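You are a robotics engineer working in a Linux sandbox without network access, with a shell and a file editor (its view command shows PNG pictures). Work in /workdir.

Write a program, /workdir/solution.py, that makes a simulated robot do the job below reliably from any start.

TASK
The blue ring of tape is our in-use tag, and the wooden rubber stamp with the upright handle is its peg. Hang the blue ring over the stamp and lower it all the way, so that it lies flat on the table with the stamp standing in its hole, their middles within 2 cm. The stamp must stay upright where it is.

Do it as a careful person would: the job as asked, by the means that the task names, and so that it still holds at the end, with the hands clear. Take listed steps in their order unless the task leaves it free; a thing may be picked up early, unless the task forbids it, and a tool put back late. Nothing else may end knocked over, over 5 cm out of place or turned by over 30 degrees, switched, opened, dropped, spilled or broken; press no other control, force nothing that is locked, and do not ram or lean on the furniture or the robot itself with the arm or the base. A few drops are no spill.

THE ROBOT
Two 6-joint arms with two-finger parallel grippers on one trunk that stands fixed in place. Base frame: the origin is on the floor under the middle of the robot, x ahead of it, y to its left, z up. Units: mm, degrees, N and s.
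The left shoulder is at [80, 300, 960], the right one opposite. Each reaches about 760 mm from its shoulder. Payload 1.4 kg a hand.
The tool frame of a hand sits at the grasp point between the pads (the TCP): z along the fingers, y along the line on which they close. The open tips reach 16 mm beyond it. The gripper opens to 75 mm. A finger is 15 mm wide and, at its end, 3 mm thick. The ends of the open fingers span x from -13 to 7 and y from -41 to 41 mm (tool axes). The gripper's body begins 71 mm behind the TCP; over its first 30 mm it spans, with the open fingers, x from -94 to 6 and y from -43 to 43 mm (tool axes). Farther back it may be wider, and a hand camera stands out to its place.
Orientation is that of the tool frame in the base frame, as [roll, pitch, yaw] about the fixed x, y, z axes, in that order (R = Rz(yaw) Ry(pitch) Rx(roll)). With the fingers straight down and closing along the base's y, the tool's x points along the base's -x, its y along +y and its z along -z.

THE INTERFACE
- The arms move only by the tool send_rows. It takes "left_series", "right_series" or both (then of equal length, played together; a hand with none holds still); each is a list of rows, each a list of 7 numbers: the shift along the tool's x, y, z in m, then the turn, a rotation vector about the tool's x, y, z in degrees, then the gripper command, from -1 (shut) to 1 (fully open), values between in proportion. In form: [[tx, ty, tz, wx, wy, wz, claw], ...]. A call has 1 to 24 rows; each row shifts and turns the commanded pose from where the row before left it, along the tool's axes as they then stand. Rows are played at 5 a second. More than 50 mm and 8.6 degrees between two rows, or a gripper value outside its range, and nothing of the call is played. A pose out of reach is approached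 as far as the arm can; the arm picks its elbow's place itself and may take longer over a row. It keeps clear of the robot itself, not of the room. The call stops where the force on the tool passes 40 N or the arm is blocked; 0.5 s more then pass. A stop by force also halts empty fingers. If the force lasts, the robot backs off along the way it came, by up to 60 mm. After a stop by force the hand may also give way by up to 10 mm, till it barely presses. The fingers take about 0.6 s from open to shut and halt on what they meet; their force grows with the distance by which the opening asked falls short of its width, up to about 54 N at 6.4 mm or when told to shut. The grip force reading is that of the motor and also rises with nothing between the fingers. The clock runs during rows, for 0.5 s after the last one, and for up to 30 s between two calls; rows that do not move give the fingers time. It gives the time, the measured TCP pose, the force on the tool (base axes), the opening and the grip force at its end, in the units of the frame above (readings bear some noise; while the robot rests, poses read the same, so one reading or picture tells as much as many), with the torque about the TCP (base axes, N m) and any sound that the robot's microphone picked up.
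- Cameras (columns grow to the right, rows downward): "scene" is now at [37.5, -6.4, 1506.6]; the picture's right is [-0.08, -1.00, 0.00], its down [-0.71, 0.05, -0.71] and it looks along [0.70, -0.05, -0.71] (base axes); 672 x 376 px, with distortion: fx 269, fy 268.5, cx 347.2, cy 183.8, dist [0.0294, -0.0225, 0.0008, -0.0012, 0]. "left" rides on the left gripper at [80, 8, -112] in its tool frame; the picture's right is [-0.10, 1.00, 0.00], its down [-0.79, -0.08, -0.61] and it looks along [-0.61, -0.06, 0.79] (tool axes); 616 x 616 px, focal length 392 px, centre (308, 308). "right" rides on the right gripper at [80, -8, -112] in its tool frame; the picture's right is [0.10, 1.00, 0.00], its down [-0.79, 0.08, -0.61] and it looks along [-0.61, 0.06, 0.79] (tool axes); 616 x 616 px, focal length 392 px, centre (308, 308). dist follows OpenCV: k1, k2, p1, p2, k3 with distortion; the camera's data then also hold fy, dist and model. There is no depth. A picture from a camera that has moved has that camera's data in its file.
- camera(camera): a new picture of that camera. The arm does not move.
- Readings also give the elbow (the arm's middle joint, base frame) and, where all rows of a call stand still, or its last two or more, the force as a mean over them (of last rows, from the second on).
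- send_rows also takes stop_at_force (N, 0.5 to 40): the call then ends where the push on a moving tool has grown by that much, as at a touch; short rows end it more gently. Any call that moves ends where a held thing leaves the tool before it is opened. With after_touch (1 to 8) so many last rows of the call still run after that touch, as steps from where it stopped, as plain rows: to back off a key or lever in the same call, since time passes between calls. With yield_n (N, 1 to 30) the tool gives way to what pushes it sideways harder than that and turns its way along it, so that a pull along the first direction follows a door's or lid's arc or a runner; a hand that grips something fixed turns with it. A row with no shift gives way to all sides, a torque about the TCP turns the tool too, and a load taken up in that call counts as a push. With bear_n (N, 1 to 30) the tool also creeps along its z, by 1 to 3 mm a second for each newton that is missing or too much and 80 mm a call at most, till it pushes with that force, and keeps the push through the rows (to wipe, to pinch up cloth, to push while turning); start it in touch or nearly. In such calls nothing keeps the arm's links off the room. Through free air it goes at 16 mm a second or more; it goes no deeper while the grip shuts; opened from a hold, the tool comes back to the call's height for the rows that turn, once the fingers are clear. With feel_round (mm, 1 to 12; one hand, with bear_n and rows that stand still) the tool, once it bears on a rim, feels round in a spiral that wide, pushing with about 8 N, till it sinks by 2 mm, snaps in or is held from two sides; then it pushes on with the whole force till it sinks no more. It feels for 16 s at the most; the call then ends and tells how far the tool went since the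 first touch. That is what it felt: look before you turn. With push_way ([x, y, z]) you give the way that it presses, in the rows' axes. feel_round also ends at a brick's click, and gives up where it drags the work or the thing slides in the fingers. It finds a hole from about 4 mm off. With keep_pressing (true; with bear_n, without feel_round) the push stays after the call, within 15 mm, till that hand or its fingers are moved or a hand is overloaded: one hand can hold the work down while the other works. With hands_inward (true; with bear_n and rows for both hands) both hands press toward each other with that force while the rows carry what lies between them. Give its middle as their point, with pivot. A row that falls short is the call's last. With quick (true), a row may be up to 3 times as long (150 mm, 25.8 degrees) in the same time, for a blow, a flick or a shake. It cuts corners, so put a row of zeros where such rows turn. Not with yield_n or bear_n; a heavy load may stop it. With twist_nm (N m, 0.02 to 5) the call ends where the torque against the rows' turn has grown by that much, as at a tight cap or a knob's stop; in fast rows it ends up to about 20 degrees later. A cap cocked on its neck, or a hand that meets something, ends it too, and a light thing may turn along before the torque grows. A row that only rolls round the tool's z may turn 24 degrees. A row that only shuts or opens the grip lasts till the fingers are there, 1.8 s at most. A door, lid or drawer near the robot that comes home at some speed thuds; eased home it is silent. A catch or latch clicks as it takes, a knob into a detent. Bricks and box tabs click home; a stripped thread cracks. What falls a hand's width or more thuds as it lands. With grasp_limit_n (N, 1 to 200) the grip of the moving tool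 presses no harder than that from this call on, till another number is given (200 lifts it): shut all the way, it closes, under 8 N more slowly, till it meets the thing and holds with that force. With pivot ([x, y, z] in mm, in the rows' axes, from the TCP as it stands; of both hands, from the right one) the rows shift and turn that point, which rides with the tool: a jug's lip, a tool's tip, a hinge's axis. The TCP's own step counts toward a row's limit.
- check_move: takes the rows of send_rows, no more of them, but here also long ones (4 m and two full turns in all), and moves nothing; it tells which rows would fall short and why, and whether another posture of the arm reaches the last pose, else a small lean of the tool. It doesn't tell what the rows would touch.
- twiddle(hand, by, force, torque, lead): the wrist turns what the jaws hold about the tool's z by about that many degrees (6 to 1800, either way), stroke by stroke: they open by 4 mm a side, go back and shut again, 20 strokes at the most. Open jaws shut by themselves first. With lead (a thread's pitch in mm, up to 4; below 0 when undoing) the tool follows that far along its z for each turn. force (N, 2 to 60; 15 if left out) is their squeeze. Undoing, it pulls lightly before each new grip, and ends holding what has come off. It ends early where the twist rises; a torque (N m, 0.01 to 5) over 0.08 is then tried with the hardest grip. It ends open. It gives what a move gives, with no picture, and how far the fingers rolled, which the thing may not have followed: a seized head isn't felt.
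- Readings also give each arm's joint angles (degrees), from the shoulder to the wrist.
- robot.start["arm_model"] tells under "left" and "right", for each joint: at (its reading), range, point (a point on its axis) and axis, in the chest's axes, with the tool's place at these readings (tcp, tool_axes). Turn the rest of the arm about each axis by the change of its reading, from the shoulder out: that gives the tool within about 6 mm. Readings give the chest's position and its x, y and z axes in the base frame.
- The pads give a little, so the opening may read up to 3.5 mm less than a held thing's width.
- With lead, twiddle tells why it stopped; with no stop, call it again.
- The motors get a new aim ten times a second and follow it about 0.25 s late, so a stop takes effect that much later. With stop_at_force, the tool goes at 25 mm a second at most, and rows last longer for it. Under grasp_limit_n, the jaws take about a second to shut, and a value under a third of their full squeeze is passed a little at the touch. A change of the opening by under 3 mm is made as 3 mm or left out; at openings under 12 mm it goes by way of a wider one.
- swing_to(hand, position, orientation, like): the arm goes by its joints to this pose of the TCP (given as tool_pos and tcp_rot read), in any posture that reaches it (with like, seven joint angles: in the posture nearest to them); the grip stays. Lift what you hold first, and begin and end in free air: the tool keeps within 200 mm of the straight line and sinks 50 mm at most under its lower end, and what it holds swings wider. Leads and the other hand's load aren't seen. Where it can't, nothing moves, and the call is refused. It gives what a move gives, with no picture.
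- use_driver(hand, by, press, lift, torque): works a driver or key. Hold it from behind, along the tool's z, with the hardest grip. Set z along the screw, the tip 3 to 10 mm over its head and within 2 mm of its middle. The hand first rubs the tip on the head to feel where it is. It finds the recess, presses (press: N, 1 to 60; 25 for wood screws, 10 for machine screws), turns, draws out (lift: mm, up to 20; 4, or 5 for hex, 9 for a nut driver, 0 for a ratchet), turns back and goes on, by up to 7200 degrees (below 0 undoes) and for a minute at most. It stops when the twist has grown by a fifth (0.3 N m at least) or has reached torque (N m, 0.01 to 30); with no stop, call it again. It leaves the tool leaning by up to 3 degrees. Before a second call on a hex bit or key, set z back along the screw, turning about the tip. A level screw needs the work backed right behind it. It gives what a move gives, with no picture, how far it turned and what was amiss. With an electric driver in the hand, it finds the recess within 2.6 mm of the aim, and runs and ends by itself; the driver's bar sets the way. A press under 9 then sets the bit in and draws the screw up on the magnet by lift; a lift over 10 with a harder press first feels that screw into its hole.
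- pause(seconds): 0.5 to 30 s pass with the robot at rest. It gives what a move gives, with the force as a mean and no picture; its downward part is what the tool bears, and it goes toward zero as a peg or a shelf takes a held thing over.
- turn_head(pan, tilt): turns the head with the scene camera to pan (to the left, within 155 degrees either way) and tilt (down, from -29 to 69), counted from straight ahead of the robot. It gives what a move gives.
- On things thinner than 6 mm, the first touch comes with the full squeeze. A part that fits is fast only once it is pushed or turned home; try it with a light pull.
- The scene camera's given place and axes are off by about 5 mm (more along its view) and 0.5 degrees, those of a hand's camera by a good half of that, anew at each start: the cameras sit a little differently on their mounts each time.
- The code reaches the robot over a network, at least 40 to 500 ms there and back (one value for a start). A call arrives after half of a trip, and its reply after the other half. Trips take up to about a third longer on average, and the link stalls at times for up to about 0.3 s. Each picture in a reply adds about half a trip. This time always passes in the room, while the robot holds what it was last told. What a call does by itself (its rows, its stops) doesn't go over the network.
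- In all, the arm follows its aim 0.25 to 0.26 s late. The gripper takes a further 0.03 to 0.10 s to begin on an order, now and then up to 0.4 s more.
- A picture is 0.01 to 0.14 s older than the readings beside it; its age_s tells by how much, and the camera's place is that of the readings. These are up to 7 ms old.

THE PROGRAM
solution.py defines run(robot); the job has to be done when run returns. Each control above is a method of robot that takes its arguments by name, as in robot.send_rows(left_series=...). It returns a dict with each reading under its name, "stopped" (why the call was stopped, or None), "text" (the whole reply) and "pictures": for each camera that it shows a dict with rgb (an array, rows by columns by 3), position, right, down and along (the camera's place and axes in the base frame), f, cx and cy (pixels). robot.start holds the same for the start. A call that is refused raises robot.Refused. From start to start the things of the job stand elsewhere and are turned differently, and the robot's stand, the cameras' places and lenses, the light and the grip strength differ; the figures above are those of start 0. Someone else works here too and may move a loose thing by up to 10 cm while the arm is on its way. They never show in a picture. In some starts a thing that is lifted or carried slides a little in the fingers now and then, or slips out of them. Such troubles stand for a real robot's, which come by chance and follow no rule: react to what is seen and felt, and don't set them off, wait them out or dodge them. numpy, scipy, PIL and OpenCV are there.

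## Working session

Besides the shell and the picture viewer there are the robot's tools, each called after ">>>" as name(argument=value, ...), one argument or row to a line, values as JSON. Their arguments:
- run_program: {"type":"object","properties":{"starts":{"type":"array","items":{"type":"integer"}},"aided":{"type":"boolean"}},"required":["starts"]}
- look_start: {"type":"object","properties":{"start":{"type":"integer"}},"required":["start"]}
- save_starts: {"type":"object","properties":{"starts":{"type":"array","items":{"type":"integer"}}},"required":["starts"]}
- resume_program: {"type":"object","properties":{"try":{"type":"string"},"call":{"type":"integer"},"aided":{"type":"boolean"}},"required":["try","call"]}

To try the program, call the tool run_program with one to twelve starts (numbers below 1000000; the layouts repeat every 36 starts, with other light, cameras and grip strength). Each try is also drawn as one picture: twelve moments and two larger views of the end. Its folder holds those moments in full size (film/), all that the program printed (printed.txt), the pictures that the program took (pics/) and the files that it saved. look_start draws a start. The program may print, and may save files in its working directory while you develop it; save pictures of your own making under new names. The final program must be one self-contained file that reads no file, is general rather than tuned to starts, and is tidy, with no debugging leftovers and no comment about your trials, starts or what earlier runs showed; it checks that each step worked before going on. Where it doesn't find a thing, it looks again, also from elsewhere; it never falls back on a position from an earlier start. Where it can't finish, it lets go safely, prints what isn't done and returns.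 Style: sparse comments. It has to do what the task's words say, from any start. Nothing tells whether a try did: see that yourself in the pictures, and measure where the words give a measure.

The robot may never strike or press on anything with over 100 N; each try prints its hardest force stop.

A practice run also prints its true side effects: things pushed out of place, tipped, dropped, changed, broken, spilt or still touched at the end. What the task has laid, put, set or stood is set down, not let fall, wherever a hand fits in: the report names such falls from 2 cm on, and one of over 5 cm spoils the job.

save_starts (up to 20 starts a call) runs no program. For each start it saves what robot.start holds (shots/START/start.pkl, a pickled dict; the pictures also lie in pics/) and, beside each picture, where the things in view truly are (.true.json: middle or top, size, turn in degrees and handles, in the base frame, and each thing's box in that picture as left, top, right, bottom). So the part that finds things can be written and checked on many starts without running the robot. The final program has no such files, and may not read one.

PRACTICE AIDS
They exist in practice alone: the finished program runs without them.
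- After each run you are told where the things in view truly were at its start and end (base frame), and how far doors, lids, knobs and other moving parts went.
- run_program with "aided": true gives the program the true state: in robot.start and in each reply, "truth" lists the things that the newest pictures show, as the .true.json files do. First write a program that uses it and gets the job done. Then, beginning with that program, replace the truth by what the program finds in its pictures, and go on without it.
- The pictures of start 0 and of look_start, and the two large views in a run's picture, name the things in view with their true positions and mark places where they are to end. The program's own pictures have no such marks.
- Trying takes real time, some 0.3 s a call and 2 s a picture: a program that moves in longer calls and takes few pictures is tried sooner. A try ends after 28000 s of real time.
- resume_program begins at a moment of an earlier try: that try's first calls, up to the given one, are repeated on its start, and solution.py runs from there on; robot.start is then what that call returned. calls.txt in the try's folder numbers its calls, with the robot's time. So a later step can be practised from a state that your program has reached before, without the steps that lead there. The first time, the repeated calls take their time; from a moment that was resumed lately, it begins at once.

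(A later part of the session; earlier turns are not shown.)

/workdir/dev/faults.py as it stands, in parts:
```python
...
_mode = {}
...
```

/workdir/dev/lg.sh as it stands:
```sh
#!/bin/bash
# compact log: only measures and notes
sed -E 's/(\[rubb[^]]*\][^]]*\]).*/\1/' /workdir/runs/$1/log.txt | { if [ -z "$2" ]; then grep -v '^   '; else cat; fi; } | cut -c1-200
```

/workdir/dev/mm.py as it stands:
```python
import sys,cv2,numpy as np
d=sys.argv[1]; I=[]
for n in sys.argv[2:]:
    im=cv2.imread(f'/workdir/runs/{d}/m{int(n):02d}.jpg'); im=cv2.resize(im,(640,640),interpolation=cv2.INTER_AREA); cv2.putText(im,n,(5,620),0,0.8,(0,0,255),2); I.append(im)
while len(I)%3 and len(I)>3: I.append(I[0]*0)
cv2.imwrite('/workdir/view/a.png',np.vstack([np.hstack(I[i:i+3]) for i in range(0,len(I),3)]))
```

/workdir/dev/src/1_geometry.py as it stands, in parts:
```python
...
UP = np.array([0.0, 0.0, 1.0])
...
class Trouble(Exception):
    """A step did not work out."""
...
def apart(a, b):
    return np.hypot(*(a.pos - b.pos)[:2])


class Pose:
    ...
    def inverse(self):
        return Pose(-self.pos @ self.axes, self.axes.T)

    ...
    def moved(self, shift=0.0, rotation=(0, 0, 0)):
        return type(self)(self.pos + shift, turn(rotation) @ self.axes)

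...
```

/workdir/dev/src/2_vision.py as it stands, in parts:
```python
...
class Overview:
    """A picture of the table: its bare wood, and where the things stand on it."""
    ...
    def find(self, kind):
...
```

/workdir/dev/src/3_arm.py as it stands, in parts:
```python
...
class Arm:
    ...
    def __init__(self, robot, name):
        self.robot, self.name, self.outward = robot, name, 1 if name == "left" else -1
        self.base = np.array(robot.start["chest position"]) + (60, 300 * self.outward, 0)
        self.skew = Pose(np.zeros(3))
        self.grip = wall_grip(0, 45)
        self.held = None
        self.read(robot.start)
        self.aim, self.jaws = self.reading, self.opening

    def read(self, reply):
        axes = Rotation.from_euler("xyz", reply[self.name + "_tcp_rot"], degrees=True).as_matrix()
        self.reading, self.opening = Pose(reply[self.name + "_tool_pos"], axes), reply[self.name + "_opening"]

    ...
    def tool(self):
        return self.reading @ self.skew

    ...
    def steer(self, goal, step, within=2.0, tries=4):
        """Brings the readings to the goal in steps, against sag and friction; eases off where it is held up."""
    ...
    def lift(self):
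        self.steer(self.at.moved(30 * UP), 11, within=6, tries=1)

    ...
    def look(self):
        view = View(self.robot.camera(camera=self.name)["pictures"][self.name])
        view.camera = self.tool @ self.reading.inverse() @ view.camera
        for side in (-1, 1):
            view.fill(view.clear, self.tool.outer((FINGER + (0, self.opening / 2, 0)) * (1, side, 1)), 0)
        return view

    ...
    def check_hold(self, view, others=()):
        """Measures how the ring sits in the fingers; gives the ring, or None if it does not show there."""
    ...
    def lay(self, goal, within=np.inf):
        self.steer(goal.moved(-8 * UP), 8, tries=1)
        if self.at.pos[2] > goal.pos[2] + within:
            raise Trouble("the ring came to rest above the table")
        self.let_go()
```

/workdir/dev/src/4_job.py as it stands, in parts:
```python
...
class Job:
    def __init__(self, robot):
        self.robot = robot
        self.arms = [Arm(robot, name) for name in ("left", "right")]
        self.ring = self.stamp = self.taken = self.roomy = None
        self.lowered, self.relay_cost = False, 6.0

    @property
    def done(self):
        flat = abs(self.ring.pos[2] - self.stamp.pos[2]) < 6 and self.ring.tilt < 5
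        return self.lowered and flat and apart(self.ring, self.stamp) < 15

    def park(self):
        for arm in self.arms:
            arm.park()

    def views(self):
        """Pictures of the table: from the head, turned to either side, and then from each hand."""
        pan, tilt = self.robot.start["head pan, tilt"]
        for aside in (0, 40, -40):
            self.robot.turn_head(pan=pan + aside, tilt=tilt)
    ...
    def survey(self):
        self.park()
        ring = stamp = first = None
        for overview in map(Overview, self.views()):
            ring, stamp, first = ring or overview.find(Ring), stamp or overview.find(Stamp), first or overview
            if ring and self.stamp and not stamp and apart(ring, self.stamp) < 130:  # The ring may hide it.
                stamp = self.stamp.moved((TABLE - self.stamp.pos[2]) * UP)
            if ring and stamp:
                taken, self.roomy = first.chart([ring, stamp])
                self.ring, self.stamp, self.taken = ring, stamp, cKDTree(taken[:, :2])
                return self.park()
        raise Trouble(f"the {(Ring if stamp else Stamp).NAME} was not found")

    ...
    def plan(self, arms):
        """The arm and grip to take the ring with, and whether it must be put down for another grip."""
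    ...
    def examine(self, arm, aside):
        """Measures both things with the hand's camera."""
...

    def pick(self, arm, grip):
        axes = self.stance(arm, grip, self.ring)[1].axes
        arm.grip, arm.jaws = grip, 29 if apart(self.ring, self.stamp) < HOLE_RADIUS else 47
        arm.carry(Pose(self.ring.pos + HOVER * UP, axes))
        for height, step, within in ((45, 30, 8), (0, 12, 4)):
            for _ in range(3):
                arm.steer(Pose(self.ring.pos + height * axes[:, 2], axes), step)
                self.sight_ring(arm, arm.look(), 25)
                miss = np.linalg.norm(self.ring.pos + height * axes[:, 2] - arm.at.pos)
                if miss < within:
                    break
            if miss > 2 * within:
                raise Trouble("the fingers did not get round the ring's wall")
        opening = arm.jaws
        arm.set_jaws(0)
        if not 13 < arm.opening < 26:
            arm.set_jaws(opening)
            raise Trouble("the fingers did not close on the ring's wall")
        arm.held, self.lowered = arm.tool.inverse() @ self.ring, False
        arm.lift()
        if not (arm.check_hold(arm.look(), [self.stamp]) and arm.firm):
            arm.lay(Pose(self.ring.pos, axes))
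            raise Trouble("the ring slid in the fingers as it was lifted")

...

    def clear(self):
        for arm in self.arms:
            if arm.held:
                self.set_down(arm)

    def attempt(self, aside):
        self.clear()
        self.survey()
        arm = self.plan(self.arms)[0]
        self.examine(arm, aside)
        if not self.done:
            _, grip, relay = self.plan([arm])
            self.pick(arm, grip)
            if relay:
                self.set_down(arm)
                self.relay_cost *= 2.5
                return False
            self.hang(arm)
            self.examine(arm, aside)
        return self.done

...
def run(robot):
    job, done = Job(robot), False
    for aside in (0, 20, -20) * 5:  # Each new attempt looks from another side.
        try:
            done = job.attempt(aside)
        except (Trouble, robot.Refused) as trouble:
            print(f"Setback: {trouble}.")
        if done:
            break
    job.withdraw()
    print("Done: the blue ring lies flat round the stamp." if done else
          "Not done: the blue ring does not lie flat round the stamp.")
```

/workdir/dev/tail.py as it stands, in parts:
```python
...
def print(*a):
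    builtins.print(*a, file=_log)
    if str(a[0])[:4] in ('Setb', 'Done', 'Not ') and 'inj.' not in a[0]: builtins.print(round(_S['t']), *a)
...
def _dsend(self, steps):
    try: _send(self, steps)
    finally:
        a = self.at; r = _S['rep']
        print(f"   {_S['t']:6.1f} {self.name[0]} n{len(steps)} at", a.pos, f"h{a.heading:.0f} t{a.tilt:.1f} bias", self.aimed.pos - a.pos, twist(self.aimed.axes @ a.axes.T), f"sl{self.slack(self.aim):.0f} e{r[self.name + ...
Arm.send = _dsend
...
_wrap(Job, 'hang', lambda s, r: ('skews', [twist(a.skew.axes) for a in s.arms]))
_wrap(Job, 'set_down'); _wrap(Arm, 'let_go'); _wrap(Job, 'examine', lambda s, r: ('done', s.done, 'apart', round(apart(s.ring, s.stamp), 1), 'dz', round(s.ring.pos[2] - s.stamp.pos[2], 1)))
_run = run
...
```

>>> run_program(
  starts=[300,301,302,303,304,305,306,307,308,309,310,311],
  aided=true,
)

```text
start 300: the program ran to its end; ended at 168 s after 126 calls; force stops 0; side effects: none; picture: runs/026_start300/film.png
truly, at the start (base frame, mm): masking tape middle [575.0, -117.0, 912.0], turned -80.0 degrees; work table top [820.0, 300.0, 900.0], turned -90.0 degrees; rubber stamp middle [551.0, 56.0, 939.0], turned -90.0 degrees; masking tape middle [600.0, 210.0, 912.0], turned -90.0 degrees
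truly, at the end (base frame, mm): masking tape middle [552.0, 57.0, 912.0], turned -94.0 degrees; work table top [820.0, 300.0, 900.0], turned -90.0 degrees; rubber stamp middle [551.0, 56.0, 939.0], turned -90.0 degrees
mode ('carry', 150) (551, 56)
35 Setback: the blue ring is no longer where it was seen.
slip [('mask', [607.0, -36.0, 912.0], 0, -86.0), ('rubb', [551.0, 56.0, 939.0], 0, -90.0)]
83 Setback: the ring slipped out of the fingers.
168 Done: the blue ring lies flat round the stamp.

start 301: the program ran to its end; ended at 174 s after 99 calls; force stops 0; side effects: none; picture: runs/026_start301/film.png
truly, at the start (base frame, mm): masking tape middle [658.0, -206.0, 912.0], turned 173.0 degrees; work table top [870.0, 250.0, 900.0], turned -90.0 degrees; rubber stamp middle [572.0, -32.0, 939.0], turned -90.0 degrees; masking tape middle [650.0, 160.0, 912.0], turned -90.0 degrees
truly, at the end (base frame, mm): masking tape middle [571.0, -30.0, 912.0], turned -139.0 degrees; work table top [870.0, 250.0, 900.0], turned -90.0 degrees; rubber stamp middle [572.0, -32.0, 939.0], turned -90.0 degrees
mode ('carry', 140) (572, -32)
slip [('mask', [643.0, -160.0, 912.0], 0, -170.0), ('rubb', [572.0, -32.0, 939.0], 0, -90.0)]
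72 Setback: the ring slipped out of the fingers.
174 Done: the blue ring lies flat round the stamp.

start 302: the program ran to its end; ended at 138 s after 109 calls; force stops 0; side effects: none; picture: runs/026_start302/film.png
truly, at the start (base frame, mm): masking tape middle [624.0, -150.0, 912.0], turned 83.0 degrees; work table top [820.0, 350.0, 900.0], turned -90.0 degrees; rubber stamp middle [493.0, 104.0, 939.0], turned -90.0 degrees; masking tape middle [600.0, 260.0, 912.0], turned -90.0 degrees
truly, at the end (base frame, mm): masking tape middle [494.0, 101.0, 912.0], turned 74.0 degrees; work table top [820.0, 350.0, 900.0], turned -90.0 degrees; rubber stamp middle [493.0, 104.0, 939.0], turned -90.0 degrees
mode ('carry', 130) (493, 104)
slip [('mask', [559.0, -1.0, 912.0], 0, 106.0), ('rubb', [493.0, 104.0, 939.0], 0, -90.0)]
55 Setback: the ring slipped out of the fingers.
138 Done: the blue ring lies flat round the stamp.

start 303: the program ran to its end; ended at 145 s after 99 calls; force stops 0; side effects: none; picture: runs/026_start303/film.png
truly, at the start (base frame, mm): masking tape middle [630.0, -140.0, 912.0], turned 82.0 degrees; work table top [870.0, 300.0, 900.0], turned -90.0 degrees; rubber stamp middle [521.0, 22.0, 939.0], turned -90.0 degrees; masking tape middle [650.0, 210.0, 912.0], turned -90.0 degrees
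truly, at the end (base frame, mm): masking tape middle [520.0, 21.0, 912.0], turned 107.0 degrees; work table top [870.0, 300.0, 900.0], turned -90.0 degrees; rubber stamp middle [521.0, 22.0, 939.0], turned -90.0 degrees
mode ('carry', 120) (521, 22)
slip [('mask', [583.0, -79.0, 912.0], 0, 98.0), ('rubb', [521.0, 22.0, 939.0], 0, -90.0)]
57 Setback: the ring slipped out of the fingers.
145 Done: the blue ring lies flat round the stamp.

start 304: the program ran to its end; ended at 141 s after 97 calls; force stops 0; side effects: none; picture: runs/026_start304/film.png
truly, at the start (base frame, mm): masking tape middle [533.0, -90.0, 912.0], turned 103.0 degrees; work table top [820.0, 350.0, 900.0], turned -90.0 degrees; rubber stamp middle [600.0, 112.0, 939.0], turned -90.0 degrees; masking tape middle [600.0, 260.0, 912.0], turned -90.0 degrees
truly, at the end (base frame, mm): masking tape middle [601.0, 111.0, 912.0], turned 71.0 degrees; work table top [820.0, 350.0, 900.0], turned -90.0 degrees; rubber stamp middle [600.0, 112.0, 939.0], turned -90.0 degrees
mode ('carry', 110) (600, 112)
slip [('mask', [573.0, 1.0, 912.0], 0, 101.0), ('rubb', [600.0, 112.0, 939.0], 0, -90.0)]
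61 Setback: the ring slipped out of the fingers.
141 Done: the blue ring lies flat round the stamp.

start 305: the program ran to its end; ended at 155 s after 99 calls; force stops 0; side effects: none; picture: runs/026_start305/film.png
truly, at the start (base frame, mm): masking tape middle [634.0, -189.0, 912.0], turned -74.0 degrees; work table top [870.0, 300.0, 900.0], turned -90.0 degrees; rubber stamp middle [627.0, -51.0, 939.0], turned -90.0 degrees; masking tape middle [650.0, 210.0, 912.0], turned -90.0 degrees
truly, at the end (base frame, mm): masking tape middle [627.0, -49.0, 912.0], turned -58.0 degrees; work table top [870.0, 300.0, 900.0], turned -90.0 degrees; rubber stamp middle [627.0, -51.0, 939.0], turned -91.0 degrees
mode ('carry', 100) (627, -51)
slip [('mask', [630.0, -153.0, 912.0], 0, -63.0), ('rubb', [627.0, -51.0, 939.0], 0, -90.0)]
62 Setback: the ring slipped out of the fingers.
155 Done: the blue ring lies flat round the stamp.

start 306: the program ran to its end; ended at 121 s after 99 calls; force stops 0; side effects: none; picture: runs/026_start306/film.png
truly, at the start (base frame, mm): masking tape middle [443.0, -229.0, 912.0], turned -56.0 degrees; work table top [770.0, 250.0, 900.0], turned -90.0 degrees; rubber stamp middle [459.0, -99.0, 939.0], turned -90.0 degrees; masking tape middle [550.0, 160.0, 912.0], turned -90.0 degrees
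truly, at the end (base frame, mm): masking tape middle [461.0, -97.0, 912.0], turned -16.0 degrees; work table top [770.0, 250.0, 900.0], turned -90.0 degrees; rubber stamp middle [459.0, -99.0, 939.0], turned -90.0 degrees
mode ('carry', 90) (459, -99)
slip [('mask', [449.0, -200.0, 912.0], 0, -48.0), ('rubb', [459.0, -99.0, 939.0], 0, -90.0)]
54 Setback: the ring slipped out of the fingers.
121 Done: the blue ring lies flat round the stamp.

start 307: the program ran to its end; ended at 181 s after 105 calls; force stops 0; side effects: none; picture: runs/026_start307/film.png
truly, at the start (base frame, mm): masking tape middle [435.0, -214.0, 912.0], turned 13.0 degrees; work table top [770.0, 250.0, 900.0], turned -90.0 degrees; rubber stamp middle [518.0, 9.0, 939.0], turned -90.0 degrees; masking tape middle [550.0, 160.0, 912.0], turned -90.0 degrees
truly, at the end (base frame, mm): masking tape middle [521.0, 13.0, 912.0], turned 80.0 degrees; work table top [770.0, 250.0, 900.0], turned -90.0 degrees; rubber stamp middle [520.0, 10.0, 939.0], turned -92.0 degrees
mode ('carry', 80) (518, 9)
42 Setback: the blue ring is no longer where it was seen.
slip [('mask', [508.0, -72.0, 923.0], 12, 55.0), ('rubb', [519.0, 9.0, 939.0], 0, -92.0)]
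97 Setback: the ring slipped out of the fingers.
181 Done: the blue ring lies flat round the stamp.

start 308: the program ran to its end; ended at 118 s after 94 calls; force stops 0; side effects: none; picture: runs/026_start308/film.png
truly, at the start (base frame, mm): masking tape middle [598.0, -187.0, 912.0], turned -106.0 degrees; work table top [870.0, 300.0, 900.0], turned -90.0 degrees; rubber stamp middle [541.0, -3.0, 939.0], turned -90.0 degrees; masking tape middle [650.0, 210.0, 912.0], turned -90.0 degrees
truly, at the end (base frame, mm): masking tape middle [541.0, -1.0, 912.0], turned -81.0 degrees; work table top [870.0, 300.0, 900.0], turned -90.0 degrees; rubber stamp middle [541.0, -3.0, 939.0], turned -90.0 degrees
mode ('carry', 70) (541, -3)
slip [('mask', [563.0, -89.0, 912.0], 0, -76.0), ('rubb', [541.0, -3.0, 939.0], 0, -90.0)]
51 Setback: the ring slipped out of the fingers.
118 Done: the blue ring lies flat round the stamp.

start 309: the program ran to its end; ended at 380 s after 263 calls; force stops 0; side effects: none; picture: runs/026_start309/film.png
truly, at the start (base frame, mm): masking tape middle [495.0, 438.0, 912.0], turned -45.0 degrees; rubber stamp middle [409.0, 539.0, 939.0], turned -45.0 degrees; masking tape middle [276.0, 643.0, 912.0], turned -45.0 degrees
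truly, at the end (base frame, mm): masking tape middle [397.0, 547.0, 912.0], turned -178.0 degrees; rubber stamp middle [396.0, 549.0, 939.0], turned -55.0 degrees; masking tape middle [276.0, 643.0, 912.0], turned -45.0 degrees
mode ('carry', 60) (409, 539)
42 Setback: the ring slipped out of the fingers.
84 Setback: the ring slipped out of the fingers.
122 Setback: the ring slipped out of the fingers.
156 Setback: the ring slipped out of the fingers.
194 Setback: the ring slipped out of the fingers.
slip [('mask', [445.0, 497.0, 925.0], 13, -95.0), ('rubb', [399.0, 547.0, 939.0], 0, -55.0)]
241 Setback: the ring slipped out of the fingers.
273 Setback: the ring slipped out of the fingers.
305 Setback: the ring slipped out of the fingers.
379 Done: the blue ring lies flat round the stamp.

start 310: the program ran to its end; ended at 197 s after 115 calls; force stops 0; side effects: none; picture: runs/026_start310/film.png
truly, at the start (base frame, mm): masking tape middle [619.0, -197.0, 912.0], turned 129.0 degrees; work table top [870.0, 300.0, 900.0], turned -90.0 degrees; rubber stamp middle [524.0, -3.0, 939.0], turned -90.0 degrees; masking tape middle [650.0, 210.0, 912.0], turned -90.0 degrees
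truly, at the end (base frame, mm): masking tape middle [525.0, 1.0, 912.0], turned -139.0 degrees; work table top [870.0, 300.0, 900.0], turned -90.0 degrees; rubber stamp middle [524.0, -3.0, 939.0], turned -90.0 degrees
mode ('carry', 50) (524, -3)
slip [('mask', [502.0, -78.0, 924.0], 13, 180.0), ('rubb', [524.0, -3.0, 939.0], 0, -90.0)]
65 Setback: the ring slipped out of the fingers.
100 Setback: the blue ring is no longer where it was seen.
197 Done: the blue ring lies flat round the stamp.

start 311: the program ran to its end; ended at 208 s after 114 calls; force stops 0; side effects: none; picture: runs/026_start311/film.png
truly, at the start (base frame, mm): masking tape middle [623.0, -64.0, 912.0], turned 4.0 degrees; work table top [870.0, 300.0, 900.0], turned -90.0 degrees; rubber stamp middle [581.0, 78.0, 939.0], turned -90.0 degrees; masking tape middle [650.0, 210.0, 912.0], turned -90.0 degrees
truly, at the end (base frame, mm): masking tape middle [582.0, 76.0, 912.0], turned 8.0 degrees; work table top [870.0, 300.0, 900.0], turned -90.0 degrees; rubber stamp middle [581.0, 78.0, 939.0], turned -90.0 degrees
mode ('carry', 40) (581, 78)
slip [('mask', [591.0, -1.0, 924.0], 12, 24.0), ('rubb', [581.0, 78.0, 939.0], 0, -90.0)]
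66 Setback: the ring slipped out of the fingers.
104 Setback: the blue ring is no longer where it was seen.
208 Done: the blue ring lies flat round the stamp.
```

```bash
cd /workdir/dev; ./lg.sh 026_start309 all | grep -B6 'Setback' | cut -c1-190 | head -80; ./lg.sh 026_start310 | grep -B3 'Setback: the blue'; ./lg.sh 026_start311 | grep -B3 'Setback: the blue'
```

```text
     36.0 l n2 at [498.4 432.8 896. ] h17 t0.3 bias [-1.4 -0.4 -5.7] [0.2 0.3 0.3] sl174 e[15.3, 0.0, 109.6, 12.5] o47.0 F [0.8, 0.6, 2.6] 
 M4 blue ring  [497.5 433.1 895.6] d[-0.2  0.2 -0.1] tilt [ 0.1 -0. ] h-0 q0.98/240 0.1s [mask [495.0, 438.0, 912.0] t0] [rubb [409.0, 539.0, 939.0] t0 y-45.0]
     38.3 l n4 at [498.8 433.2 896. ] h17 t0.3 bias [-1.8 -0.9 -5.7] [-0.2  0.4  0. ] sl174 e[15.3, 0.0, 109.8, 11.9] o18.8 F [1.1, 0.5, 2.1] 
     39.2 l n1 at [498.1 433.2 896.5] h17 t0.4 bias [-1.1 -0.9  3.8] [-0.2  0.2 -0. ] sl169 e[15.3, 0.0, 109.6, 12.4] o18.8 F [-3.3, 0.5, -3.5] 
     40.4 l n2 at [491.  432.1 904.8] h17 t2.7 bias [ 6.7  0.2 15. ] [ 0.2 -2.5 -0.1] sl159 e[14.9, 0.0, 106.7, 18.1] o18.7 F [-0.1, 0.3, -4.5] 
     42.1 l n3 at [501.  433.  928.9] h17 t0.5 bias [0. 0. 0.] [0. 0. 0.] sl155 e[13.3, 0.0, 104.6, 18.7] o0.0 F [0.9, -0.9, -2.2] stopped in row 3 (left hand): the held thing left the tool;
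Setback: the ring slipped out of the fingers.
--
     81.5 l n2 at [503.3 423.4 924.6] h17 t0.3 bias [ 5.8  0.5 13.9] [ 0.4 -2.2 -0.2] sl152 e[14.1, 0.0, 104.3, 19.0] o18.8 F [4.1, 0.9, -2.9] 
 M9 blue ring  [502.8 419.4 925.6] d[-0.1 -4.2  0.3] tilt [0.  0.2] h-0 q0.94/214 0.1s [mask [500.0, 425.0, 942.0] t0] [rubb [409.0, 539.0, 939.0] t0 y-45.0]
<< pick left grip [ -3.3 -42.8  20.5] [  0.1 -44.8  -0. ] skew [-0.1 -1.8  0.1]
>> hang 81.5
     83.0 l n1 at [502.8 419.6 935. ] h17 t0.3 bias [ 5.8  0.3 14.4] [ 0.4 -2.3 -0.2] sl146 e[13.6, 0.0, 102.7, 21.2] o22.9 F [-0.4, 0.2, -4.2] 
     84.2 l n1 at [506.3 419.9 942.2] h17 t0.9 bias [0. 0. 0.] [0. 0. 0.] sl146 e[13.3, 0.0, 101.9, 21.3] o0.0 F [0.6, -0.1, -0.1] stopped in row 1 (left hand): the held thing left the tool;
Setback: the ring slipped out of the fingers.
--
    119.9 l n3 at [509.8 421.7 925.2] h15 t0.3 bias [ 6.2  2.8 15.3] [ 0.7 -2.4 -0. ] sl150 e[14.5, 0.0, 103.9, 18.3] o18.2 F [0.5, -0.5, -4.8] 
 M14 blue ring  [507.4 416.9 925.3] d[-0.9 -5.   0.4] tilt [ 0.  -0.3] h-0 q0.94/215 0.0s [mask [505.0, 421.0, 941.0] t0] [rubb [409.0, 539.0, 939.0] t0 y-45.0]
<< pick left grip [ -1.5 -42.4  21.6] [ -0.1 -45.2   0.1] skew [-0.2 -1.8  0.2]
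>> hang 119.9
    121.3 l n1 at [509.1 417.9 938.1] h15 t0.6 bias [ 4.5  1.8 12.4] [ 0.6 -1.9 -0. ] sl144 e[14.0, 0.0, 101.9, 20.4] o10.9 F [-1.0, -0.5, -4.2] 
    121.9 l n1 at [510.3 417.4 940.8] h15 t1.0 bias [0. 0. 0.] [0. 0. 0.] sl145 e[13.7, 0.0, 101.8, 20.4] o0.0 F [0.4, 0.1, -2.6] stopped in row 1 (left hand): the held thing left the tool; 
Setback: the ring slipped out of the fingers.
--
    150.0 l n1 at [519.9 409.4 894.7] h14 t0.1 bias [ 0.3  0.6 -4.7] [0.2 0.3 0.2] sl160 e[18.2, 0.0, 106.1, 12.8] o46.6 F [0.3, -0.2, 1.9] 
 M18 blue ring  [520.  408.2 895.7] d[ 0.  -0.9  0. ] tilt [ 0.  -0.1] h-0 q0.96/242 0.0s [mask [518.0, 413.0, 912.0] t0] [rubb [409.0, 539.0, 939.0] t0 y-45.0]
    152.2 l n4 at [520.4 409.5 895. ] h14 t0.2 bias [-0.3  0.4 -5. ] [-0.   0.6  0.1] sl160 e[18.2, 0.0, 106.3, 12.3] o18.8 F [-1.0, 1.3, 2.4] 
    153.2 l n1 at [518.  409.3 896.1] h14 t0.7 bias [2.2 0.6 3.8] [ 0.  -0.3  0.1] sl155 e[18.2, 0.0, 105.6, 13.9] o18.7 F [-3.7, 0.1, -3.1] 
    154.4 l n2 at [515.2 409.2 903. ] h14 t2.0 bias [ 7.5  0.9 15.8] [ 0.3 -2.5  0. ] sl148 e[18.0, 0.0, 103.5, 17.5] o18.7 F [-0.6, -0.6, -3.6] 
    155.8 l n3 at [525.2 410.1 931.9] h14 t1.6 bias [0. 0. 0.] [0. 0. 0.] sl144 e[15.9, 0.0, 101.4, 18.2] o0.0 F [-0.3, 0.1, -2.6] stopped in row 3 (left hand): the held thing left the tool;
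Setback: the ring slipped out of the fingers.
--
 M23 blue ring  [517.5 399.7 924.5] d[-0.9 -4.   0.2] tilt [0.4 0.3] h-0 q0.94/219 0.0s [mask [515.0, 404.0, 940.0] t1] [rubb [409.0, 539.0, 939.0] t0 y-45.0]
<< pick left grip [ -3.3 -43.1  21.4] [  0.1 -45.1  -0.1] skew [-0.2 -1.9  0.2]
>> hang 190.5
    191.9 l n1 at [517.5 400.1 935.4] h13 t0.4 bias [ 6.2  1.1 14.1] [ 0.5 -2.1  0. ] sl138 e[15.3, 0.0, 100.2, 21.7] o18.2 F [0.3, -0.8, -3.5] 
    192.9 l n1 at [518.3 399.6 944. ] h13 t0.5 bias [ 5.4  1.2 14.6] [ 0.6 -2.   0.1] sl132 e[15.2, 0.0, 98.4, 23.7] o13.0 F [-1.1, -0.2, -3.2] 
    193.6 l n1 at [520.  399.8 948.6] h13 t0.5 bias [0. 0. 0.] [0. 0. 0.] sl134 e[14.9, 0.0, 98.0, 23.7] o0.0 F [-0.4, -0.5, -2.9] stopped in row 1 (left hand): the held thing left the tool;
Setback: the ring slipped out of the fingers.
--
>> hang 227.5
    228.9 l n1 at [524.  394.5 935.5] h12 t0.1 bias [ 5.8  1.1 14.3] [ 0.7 -2.3 -0. ] sl135 e[16.6, 0.0, 98.8, 21.9] o18.8 F [3.4, 0.2, -3.4] 
    229.9 l n1 at [524.3 394.5 945.4] h12 t0.1 bias [ 5.1  1.  14.4] [ 0.7 -2.3 -0. ] sl129 e[16.2, 0.0, 96.9, 24.0] o18.8 F [-0.5, 0.5, -4.7] 
    230.9 l n1 at [523.8 394.4 954.6] h12 t0.1 bias [ 4.9  1.  15.3] [ 0.7 -2.3 -0. ] sl124 e[15.8, 0.0, 95.3, 26.0] o18.8 F [-0.1, -0.1, -3.8] 
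    232.2 l n2 at [ 525.2  394.6 1005. ] h12 t0.2 bias [ 3.6  0.8 12.8] [ 0.7 -2.1 -0.1] sl94 e[15.5, 0.0, 84.3, 37.1] o18.8 F [7.4, 0.6, 0.2] 
    241.3 l n4 at [ 392.9  539.7 1014.2] h-21 t0.2 bias [ 0.  -0.2 -0.5] [0.  0.1 0.2] sl87 e[7.7, 0.0, 88.3, 62.7] o0.0 F [-1.8, -3.2, -2.9] 
Setback: the ring slipped out of the fingers.
--
    269.9 l n2 at [442.1 492.8 919.6] h25 t14.5 bias [ 4.4  3.8 11.6] [ 0.9 -2.   0.7] sl155 e[14.2, 0.0, 105.2, 25.8] o18.7 F [-1.7, 0.1, -3.6] 
    271.1 l n2 at [446.8 494.7 938.2] h26 t13.1 bias [ 4.   4.1 12.1] [ 1.2 -2.   0.7] sl150 e[12.5, 0.0, 103.9, 26.4] o18.6 F [3.9, -0.3, -3.0] 
 M33 blue ring  [448.2 491.7 937.9] d[ 2.  -3.4 -0.4] tilt [  5.2 -11.6] h-4 q0.96/219 0.0s [mask [447.0, 493.0, 953.0] t12] [rubb [399.0, 547.0, 939.0] t0 y-55.0]
<< pick left grip [ -3.2 -43.   21.8] [ -0.5 -40.3   0.1] skew [-0.1 -1.9  0.1]
>> hang 271.1
    273.4 l n3 at [ 454.2  492.4 1005.1] h26 t12.6 bias [0. 0. 0.] [0. 0. 0.] sl113 e[11.3, 0.0, 90.6, 39.6] o0.0 F [-0.2, 0.3, -0.1] stopped in row 3 (left hand): the held thing left the to
Setback: the ring slipped out of the fingers.
--
    299.4 l n2 at [469.5 461.4 895.3] h22 t0.1 bias [ 0.3 -3.1 -5.9] [-0.7  0.3 -0.1] sl188 e[11.7, 0.0, 114.4, 11.1] o47.5 F [0.2, 1.1, 1.7] 
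 M37 blue ring  [469.8 461.4 895.7] d[-0.2  0.2 -0.1] tilt [0.  0.1] h0 q0.98/239 0.0s [mask [467.0, 467.0, 912.0] t0] [rubb [396.0, 549.0, 939.0] t0 y-55.0]
    301.6 l n4 at [470.3 461.6 895.9] h22 t0.2 bias [-0.5 -3.3 -6.5] [-0.7  0.5 -0.2] sl188 e[11.7, 0.0, 114.4, 10.9] o18.2 F [-0.4, 0.2, 2.3] 
    302.6 l n1 at [468.4 460.4 896.5] h22 t0.5 bias [ 1.4 -2.1  3. ] [-0.5 -0.2 -0.3] sl183 e[11.7, 0.0, 113.9, 12.1] o18.2 F [-4.5, 1.0, -2.9] 
    303.8 l n2 at [464.3 459.3 905.9] h22 t2.3 bias [ 7.4  0.1 13. ] [ 0.3 -2.6 -0.3] sl174 e[11.3, 0.0, 111.1, 17.1] o18.2 F [-0.4, -0.8, -3.8] 
    305.1 l n2 at [474.3 461.2 930.3] h22 t1.3 bias [0. 0. 0.] [0. 0. 0.] sl170 e[9.3, 0.0, 109.5, 17.1] o0.0 F [-0.2, -0.4, -1.4] stopped in row 2 (left hand): the held thing left the tool;
Setback: the ring slipped out of the fingers.
<< plan left [ -5.  -46.5  21.5] [  0. -48.   0.] 
>> pick 91.7
 M9 blue ring  [ 504.3 -130.   895.5] d[  5.8 -61.5  -7.8] tilt [3.2 1.3] h-8 q0.99/318 0.6s [mask [508.0, -136.0, 912.0] t0] [rubb [524.0, -3.0, 939.0] t0 y-90.0]
Setback: the blue ring is no longer where it was seen.
<< plan left [ -5.  -46.5  21.5] [  0. -51.   0.] 
>> pick 93.4
 M8 blue ring NONE [593.9 -15.1 930. ] d[0. 0. 0.] tilt [-3.9 -8.9] h-2 q0.04/257 0.4s [mask [553.0, -71.0, 912.0] t0] [rubb [581.0, 78.0, 939.0] t0 y-90.0]
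Setback: the blue ring is no longer where it was seen.
```

```bash
cd /workdir/dev; ./lg.sh 026_start310 all | grep -B14 'Setback: the blue' | cut -c1-180; ./lg.sh 026_start311 all | grep -B14 'Setback: the blue' | cut -c1-180; python3 mm.py 026_start311 6 7 8
```

```text
>> examine 75.6
     89.0 l n37 at [ 385.6  -44.1 1029.9] h-22 t0.5 bias [ 3.4 -0.5 -1.9] [0.5 0.1 0.5] sl77 e[16.2, 0.0, 78.1, 44.5] o47.1 F [-1.3, 2.9, -0.3] 
 M7 blue ring  [498.5 -68.5 903.3] d[-2.2 19.9  3.3] tilt [ -0.2 -10.8] h3 q1.00/319 0.2s [mask [502.0, -78.0, 924.0] t13] [rubb [524.0, -3.0, 939.0] t0 y-90.0]
     91.7 l n5 at [ 395.6   48.4 1025.7] h-12 t0.5 bias [1.7 3.2 2.3] [-0.4 -0.3  0.9] sl116 e[4.9, 0.0, 92.0, 43.3] o47.1 F [4.6, -6.2, 4.1] 
 M8 stamp  [522.3   4.2 891.6] d[  7.1 -25.1  -1.1] tilt [2.  1.4] h-87 q0.98/224 1.1s [mask [502.0, -78.0, 924.0] t13] [rubb [524.0, -3.0, 939.0] t0 y-90.0]
<< examine done False apart 76.4 dz 11.7
>> plan 91.7
<< plan left [ -5.  -46.5  21.5] [  0. -48.   0.] 
>> pick 91.7
     96.1 l n9 at [ 497.2  -65.7 1025.8] h-45 t9.9 bias [ 1.3 -2.8 -4.5] [ 0.5  0.4 -0.4] sl8 e[44.5, 0.0, 36.0, 57.2] o47.1 F [2.8, -1.9, 1.6] 
     97.3 l n2 at [497.2 -70.4 993.3] h-45 t10.9 bias [ 1.7 -1.9  1.9] [-0.3 -0.3 -0.2] sl17 e[44.1, 0.0, 43.7, 51.6] o47.1 F [3.2, -4.1, 2.4] 
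     98.7 l n2 at [497.2 -73.  967.7] h-46 t11.0 bias [ 2.5 -2.1  7.8] [-0.8 -0.9  0. ] sl27 e[43.1, 0.0, 51.3, 45.4] o47.1 F [9.4, -9.4, 3.0] 
    100.0 l n2 at [498.6 -78.3 949.9] h-46 t10.5 bias [ 2.3 -0.9  5.5] [-0.4 -0.5  0.3] sl34 e[42.7, 0.0, 56.5, 39.7] o47.1 F [7.5, -9.5, 2.1] 
 M9 blue ring  [ 504.3 -130.   895.5] d[  5.8 -61.5  -7.8] tilt [3.2 1.3] h-8 q0.99/318 0.6s [mask [508.0, -136.0, 912.0] t0] [rubb [524.0, -3.0, 939.0] t0 y-90.0]
Setback: the blue ring is no longer where it was seen.
 M6 blue ring  [593.9 -15.1 930. ] d[-15.1  -8.9  30. ] tilt [-3.9 -8.9] h-2 q1.00/323 0.2s [mask [591.0, -1.0, 924.0] t12] [rubb [581.0, 78.0, 939.0] t0 y-90.0]
     93.4 l n4 at [ 445.3   75.4 1022.7] h-5 t0.8 bias [2.  2.2 5.3] [-0.5 -0.7  0.6] sl98 e[11.0, 0.0, 85.5, 43.8] o47.0 F [4.5, -5.3, 2.5] 
 M7 stamp  [586.3  64.5 918.9] d[19.3 -3.5 -1.6] tilt [-4.2  2.9] h-90 q0.96/231 1.1s [mask [591.0, -1.0, 924.0] t12] [rubb [581.0, 78.0, 939.0] t0 y-90.0]
<< examine done False apart 79.9 dz 11.1
>> plan 93.4
<< plan left [ -5.  -46.5  21.5] [  0. -51.   0.] 
>> pick 93.4
     96.4 l n1 at [ 446.9  123.5 1035.6] h-5 t6.5 bias [1.9 0.6 5.3] [-0.4 -0.5  0.5] sl88 e[11.0, 0.0, 82.7, 46.4] o47.0 F [0.5, 0.0, -1.1] 
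     99.2 l n9 at [ 593.3  -15.8 1055.6] h-45 t10.2 bias [ 0.5  0.8 -7.6] [ 0.9  1.1 -0.3] sl8 e[45.1, 0.0, 35.1, 46.8] o47.0 F [-10.3, 7.5, -5.9] 
    100.5 l n2 at [ 592.9  -17.5 1019.7] h-46 t9.6 bias [0.1 0.4 1.2] [-0.1 -0.3 -0.2] sl15 e[46.1, 0.0, 39.3, 44.9] o47.0 F [-0.6, 0.5, 0.4] 
    101.8 l n2 at [592.5 -19.2 992.4] h-46 t9.8 bias [-0.8 -0.4 10.2] [-0.8 -1.1 -0. ] sl24 e[45.2, 0.0, 46.8, 39.5] o47.0 F [8.6, -6.2, 2.6] 
    103.2 l n2 at [592.1 -20.1 976.8] h-46 t9.8 bias [-2.  -2.3  7.8] [-0.7 -0.7  0.1] sl29 e[44.5, 0.0, 51.4, 35.7] o47.0 F [9.9, -5.7, 3.7] 
    104.3 l n1 at [590.7 -22.2 976.2] h-46 t9.7 bias [-1.9 -2.1  5.9] [-0.5 -0.3  0.5] sl28 e[44.5, 0.0, 51.5, 35.6] o47.0 F [2.2, -0.2, -0.3] 
 M8 blue ring NONE [593.9 -15.1 930. ] d[0. 0. 0.] tilt [-3.9 -8.9] h-2 q0.04/257 0.4s [mask [553.0, -71.0, 912.0] t0] [rubb [581.0, 78.0, 939.0] t0 y-90.0]
Setback: the blue ring is no longer where it was seen.
```

```bash
cd /workdir/dev; for s in 300 301 302 303 304 305 306 307 308 309 310 311; do echo -n "$s: "; ./lg.sh 026_start$s | grep '<< survey' | sed -E 's/<< survey \[[^]]*\] \[ *([-0-9.]+) +([-0-9.]+)[^]]*\] (-?[0-9]+).*/(\1,\2,\3)/' | tr '\n' ' '; echo; done; grep -l 'injected drop' ../runs/*/log.txt | head -20 | while read f; do d=$(basename $(dirname $f)); echo -n "$d: "; grep '<< survey' $f | sed -E 's/<< survey \[ *([-0-9.]+) +([-0-9.]+)[^]]*\] \[ *([-0-9.]+) +([-0-9.]+)[^]]*\] (-?[0-9]+).*rubb \[([^]]*)\].*/r(\1,\2) s(\3,\4,\5) T(\6)/' | tr '\n' ' '; echo; done
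```

```text
300: (562.4,54.8,-100) (562.4,54.8,-100) (562.4,54.8,-100) 
301: (573.4,-24.7,-80) (573.4,-24.7,-80) 
302: (498.7,100.9,-80) (498.7,100.9,-80) 
303: (525.7,17.9,-80) (525.7,17.9,-80) 
304: (599.5,104.9,-80) (599.5,104.9,-100) 
305: (638.2,-61.2,-100) (639.,-58.5,-80) 
306: (454.4,-93.3,-80) (454.3,-90.8,-100) 
307: (513.5,8.5,-100) (513.5,8.5,-100) (521.7,16.7,-91) 
308: (532.2,3.8,-80) (541.,-4.8,-91) 
309: (397.1,535.1,-40) (397.1,535.1,-40) (397.1,535.1,-40) (397.1,535.1,-40) (397.1,535.1,-40) (397.1,535.1,-40) (413.3,532.5,-44) (384.2,544.8,-60) (384.2,544.8,-60) 
310: (515.6,-13.8,-80) (517.3,9.4,-87) (515.6,-13.8,-80) 
311: (592.2,76.1,-100) (582.,76.9,-91) (592.2,76.1,-100) 
013_start72: r(568.4,-167.3) s(573.,-5.9,-100) T(576.0, -1.0, 939.0) r(558.3,-171.3) s(573.,-5.9,-80) T(576.0, -1.0, 939.0) 
013_start73: r(530.6,-228.5) s(467.,-22.8,-80) T(458.0, -18.0, 939.0) r(467.2,-21.3) s(456.5,-13.8,-89) T(458.0, -18.0, 939.0) 
013_start74: r(514.6,-151.) s(424.7,30.,-80) T(422.0, 22.0, 939.0) r(422.1,31.9) s(427.4,37.1,-89) T(422.0, 22.0, 939.0) 
013_start75: r(481.5,-103.4) s(461.5,97.,-80) T(469.0, 95.0, 939.0) r(458.1,108.8) s(472.1,86.8,-92) T(469.0, 96.0, 939.0) 
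013_start76: r(602.5,-120.) s(464.,26.7,-80) T(466.0, 27.0, 939.0) r(454.7,38.1) s(459.,37.,-92) T(466.0, 27.0, 939.0) r(533.,-130.4) s(459.8,24.1,-80) T(462.0, 24.0, 939.0) 
013_start77: r(534.4,-187.3) s(534.7,-42.5,-100) T(539.0, -46.0, 939.0) r(454.6,-190.4) s(534.7,-42.5,-80) T(539.0, -46.0, 939.0) r(534.5,-39.5) s(536.4,-41.,-91) T(541.0, -42.0, 939.0) 
013_start86: r(623.3,-150.) s(494.,103.8,-80) T(493.0, 104.0, 939.0) r(603.,-216.) s(494.,103.8,-100) T(493.0, 104.0, 939.0) r(568.3,-222.8) s(494.,103.8,-100) T(493.0, 104.0, 939.0) 
015_start137: r(577.6,-212.1) s(466.7,116.1,-80) T(456.0, 115.0, 939.0) r(577.6,-212.1) s(466.7,116.1,-80) T(456.0, 115.0, 939.0) 
015_start138: r(476.1,-18.6) s(554.8,94.7,-100) T(560.0, 96.0, 939.0) r(459.4,34.3) s(558.3,94.2,-80) T(560.0, 96.0, 939.0) r(460.7,25.8) s(558.3,94.2,-80) T(560.0, 96.0, 939.0) r(558.3,94.2) s(560.8,84.2,-92) T(560.0, 96.0, 939.0) r(563.2,88.) s(570.5,99.3,82) T(566.0, 90.0, 939.0) 
015_start139: r(538.5,-191.9) s(563.4,49.5,-80) T(556.0, 49.0, 939.0) r(579.7,39.7) s(556.1,48.8,-89) T(556.0, 49.0, 939.0) 
015_start141: r(473.,-67.9) s(551.1,54.3,-80) T(556.0, 48.0, 939.0) r(569.5,31.4) s(558.3,50.6,-86) T(556.0, 48.0, 939.0) 
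015_start142: r(434.1,-101.9) s(479.,21.,-80) T(471.0, 23.0, 939.0) r(398.2,-65.8) s(481.,21.6,-80) T(471.0, 23.0, 939.0) 
015_start143: r(517.5,-83.8) s(594.5,35.9,-100) T(584.0, 38.0, 939.0) r(480.1,4.5) s(594.5,35.9,-80) T(584.0, 38.0, 939.0) r(508.9,10.5) s(597.1,38.,-87) T(584.0, 38.0, 939.0) 
015_start150: r(636.6,-77.7) s(605.6,71.,-80) T(616.0, 70.0, 939.0) r(687.1,-111.4) s(605.6,71.,-80) T(616.0, 70.0, 939.0) r(672.7,-60.9) s(605.6,71.,-80) T(616.0, 70.0, 939.0) r(605.2,74.2) s(615.7,70.,-90) T(616.0, 70.0, 939.0) 
015_start151: r(595.9,-70.6) s(605.2,52.,-80) T(611.0, 49.0, 939.0) r(604.8,60.5) s(613.3,47.6,-88) T(611.0, 50.0, 939.0) 
015_start155: r(629.6,-176.8) s(640.8,21.7,-80) T(638.0, 24.0, 939.0) r(525.9,-123.5) s(640.5,21.2,-100) T(638.0, 24.0, 939.0) r(608.5,65.) s(635.9,26.,-89) T(638.0, 24.0, 939.0) r(608.5,65.) s(635.9,26.,-89) T(638.0, 24.0, 939.0) r(608.5,65.) s(635.9,26.,-89) T(638.0, 24.0, 939.0) r(608.5,65.) s(635.9,26.,-89) T(638.0, 24.0, 939.0) r(608.5,65.) s(635.9,26.,-89) T(638.0, 24.0, 939.0) r(608.5,65.) s(635.9,26.,-89) T(638.0, 24.0, 939.0) r(608.5,65.) s(635.9,26.,-89) T(638.0, 24.0, 939.0) r(608.5,65.) s(635.9,26.,-89) T(638.0, 24.0, 939.0) 
015_start161: r(630.1,-186.) s(624.2,-48.2,-80) T(627.0, -51.0, 939.0) r(559.2,-203.7) s(624.2,-48.2,-80) T(627.0, -51.0, 939.0) 
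015_start165: r(498.5,434.8) s(411.5,534.7,-40) T(409.0, 539.0, 939.0) r(401.1,557.3) s(412.6,528.2,-44) T(409.0, 539.0, 939.0) 
015_start176: r(573.9,-58.4) s(636.7,133.8,-100) T(640.0, 132.0, 939.0) 
```

```bash
cd /workdir/dev; python3 - <<'E'
p='src/3_arm.py'; s=open(p).read()
s=s.replace("        self.held = None\n        self.read(robot.start)","        self.held, self.dropped = None, False\n        self.read(robot.start)")
s=s.replace("                self.held = None\n                raise Trouble(\"the ring slipped","                self.held, self.dropped = None, True\n                raise Trouble(\"the ring slipped")
open(p,'w').write(s)
p='src/4_job.py'; s=open(p).read()
s=s.replace("self.ring = self.stamp = self.taken = self.roomy = None","self.ring = self.stamp = self.home = self.taken = self.roomy = None")
s=s.replace('''    def park(self):
        for arm in self.arms:''','''    @property
    def dropped(self):
        return any(arm.dropped for arm in self.arms)

    def park(self):
        for arm in self.arms:''')
s=s.replace('''first or overview
''','''first or overview
            if overview is first and not self.dropped:
                self.home = stamp or self.home
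''')
s=s.replace('''    def pick(self, arm, grip):
        axes =''','''    def grasp(self, arm, grip):
        """Shuts the fingers on the ring's wall; gives the pose in which it lies."""
        axes =''')
s=s.replace('''        arm.held, self.lowered = arm.tool.inverse() @ self.ring, False
        arm.lift()
        if not (arm.check_hold(arm.look(), [self.stamp]) and arm.firm):
            arm.lay(Pose(self.ring.pos, axes))
''','''        arm.held = arm.tool.inverse() @ self.ring
        return Pose(self.ring.pos, axes)

    def pick(self, arm, grip):
        place, self.lowered = self.grasp(arm, grip), False
        arm.lift()
        if not (arm.check_hold(arm.look(), [self.stamp]) and arm.firm):
            arm.lay(place)
''')
s=s.replace('''    def clear(self):
''','''    def put_back(self, arm):
        """Slides ring and stamp back if a drop has pushed the stamp aside; tells whether it had to."""
        self.park()
        ring = Overview(next(self.views())).find(Ring)
        if not (ring and self.home and 12 < apart(ring, self.home) < 120):
            return False
        print("Setback: the dropped ring has pushed the stamp aside.")
        shift = self.home.pos - ring.pos
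        goal = self.grasp(arm, self.plan([arm])[1]).moved(shift)
        arm.steer(goal.moved(2 * UP), 8)
        self.stamp = self.stamp.moved(shift)
        arm.lay(goal)
        return True

    def clear(self):
''')
s=s.replace('''            self.examine(arm, aside)
        return self.done
''','''            self.examine(arm, aside)
        return self.done and not (self.dropped and self.put_back(arm))
''')
s=s.replace("(0, 20, -20) * 5:","(0, 20, -20) * 8:")
s=s.replace('''"Not done: the blue ring does not lie flat round the stamp.")''','''"Not done: the blue ring does not lie flat round the stamp in its place.")''')
open(p,'w').write(s)
E
cat >> faults.py <<'E'
_survey0 = Job.survey
def _fsurvey(job):
    _survey0(job); m = _mode['m']
    if m and m[0] == 'home' and not _mode['used']:
        _mode['used'] = True; job.home = job.home.moved(np.array([m[1], m[2], 0.])); job.arms[0].dropped = True
Job.survey = _fsurvey
E
sed -i "s/_wrap(Job, 'set_down');/_wrap(Job, 'set_down'); _wrap(Job, 'put_back', lambda s, r: (r,));/; s/o{self.opening} F/o{self.opening} g{r[self.name + '_gripper_force']} F/" tail.py
./build.sh; python3 mkfault.py "{312+i:('home',*d) for i,d in enumerate(((0,0),(0,30),(0,-30),(30,0),(-30,0),(20,20),(-20,20),(20,-20),(-35,-35),(0,55),(45,0),(0,0)))}"
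```

```text
built
[312, 313, 314, 315, 316, 317, 318, 319, 320, 321, 322, 323]
```

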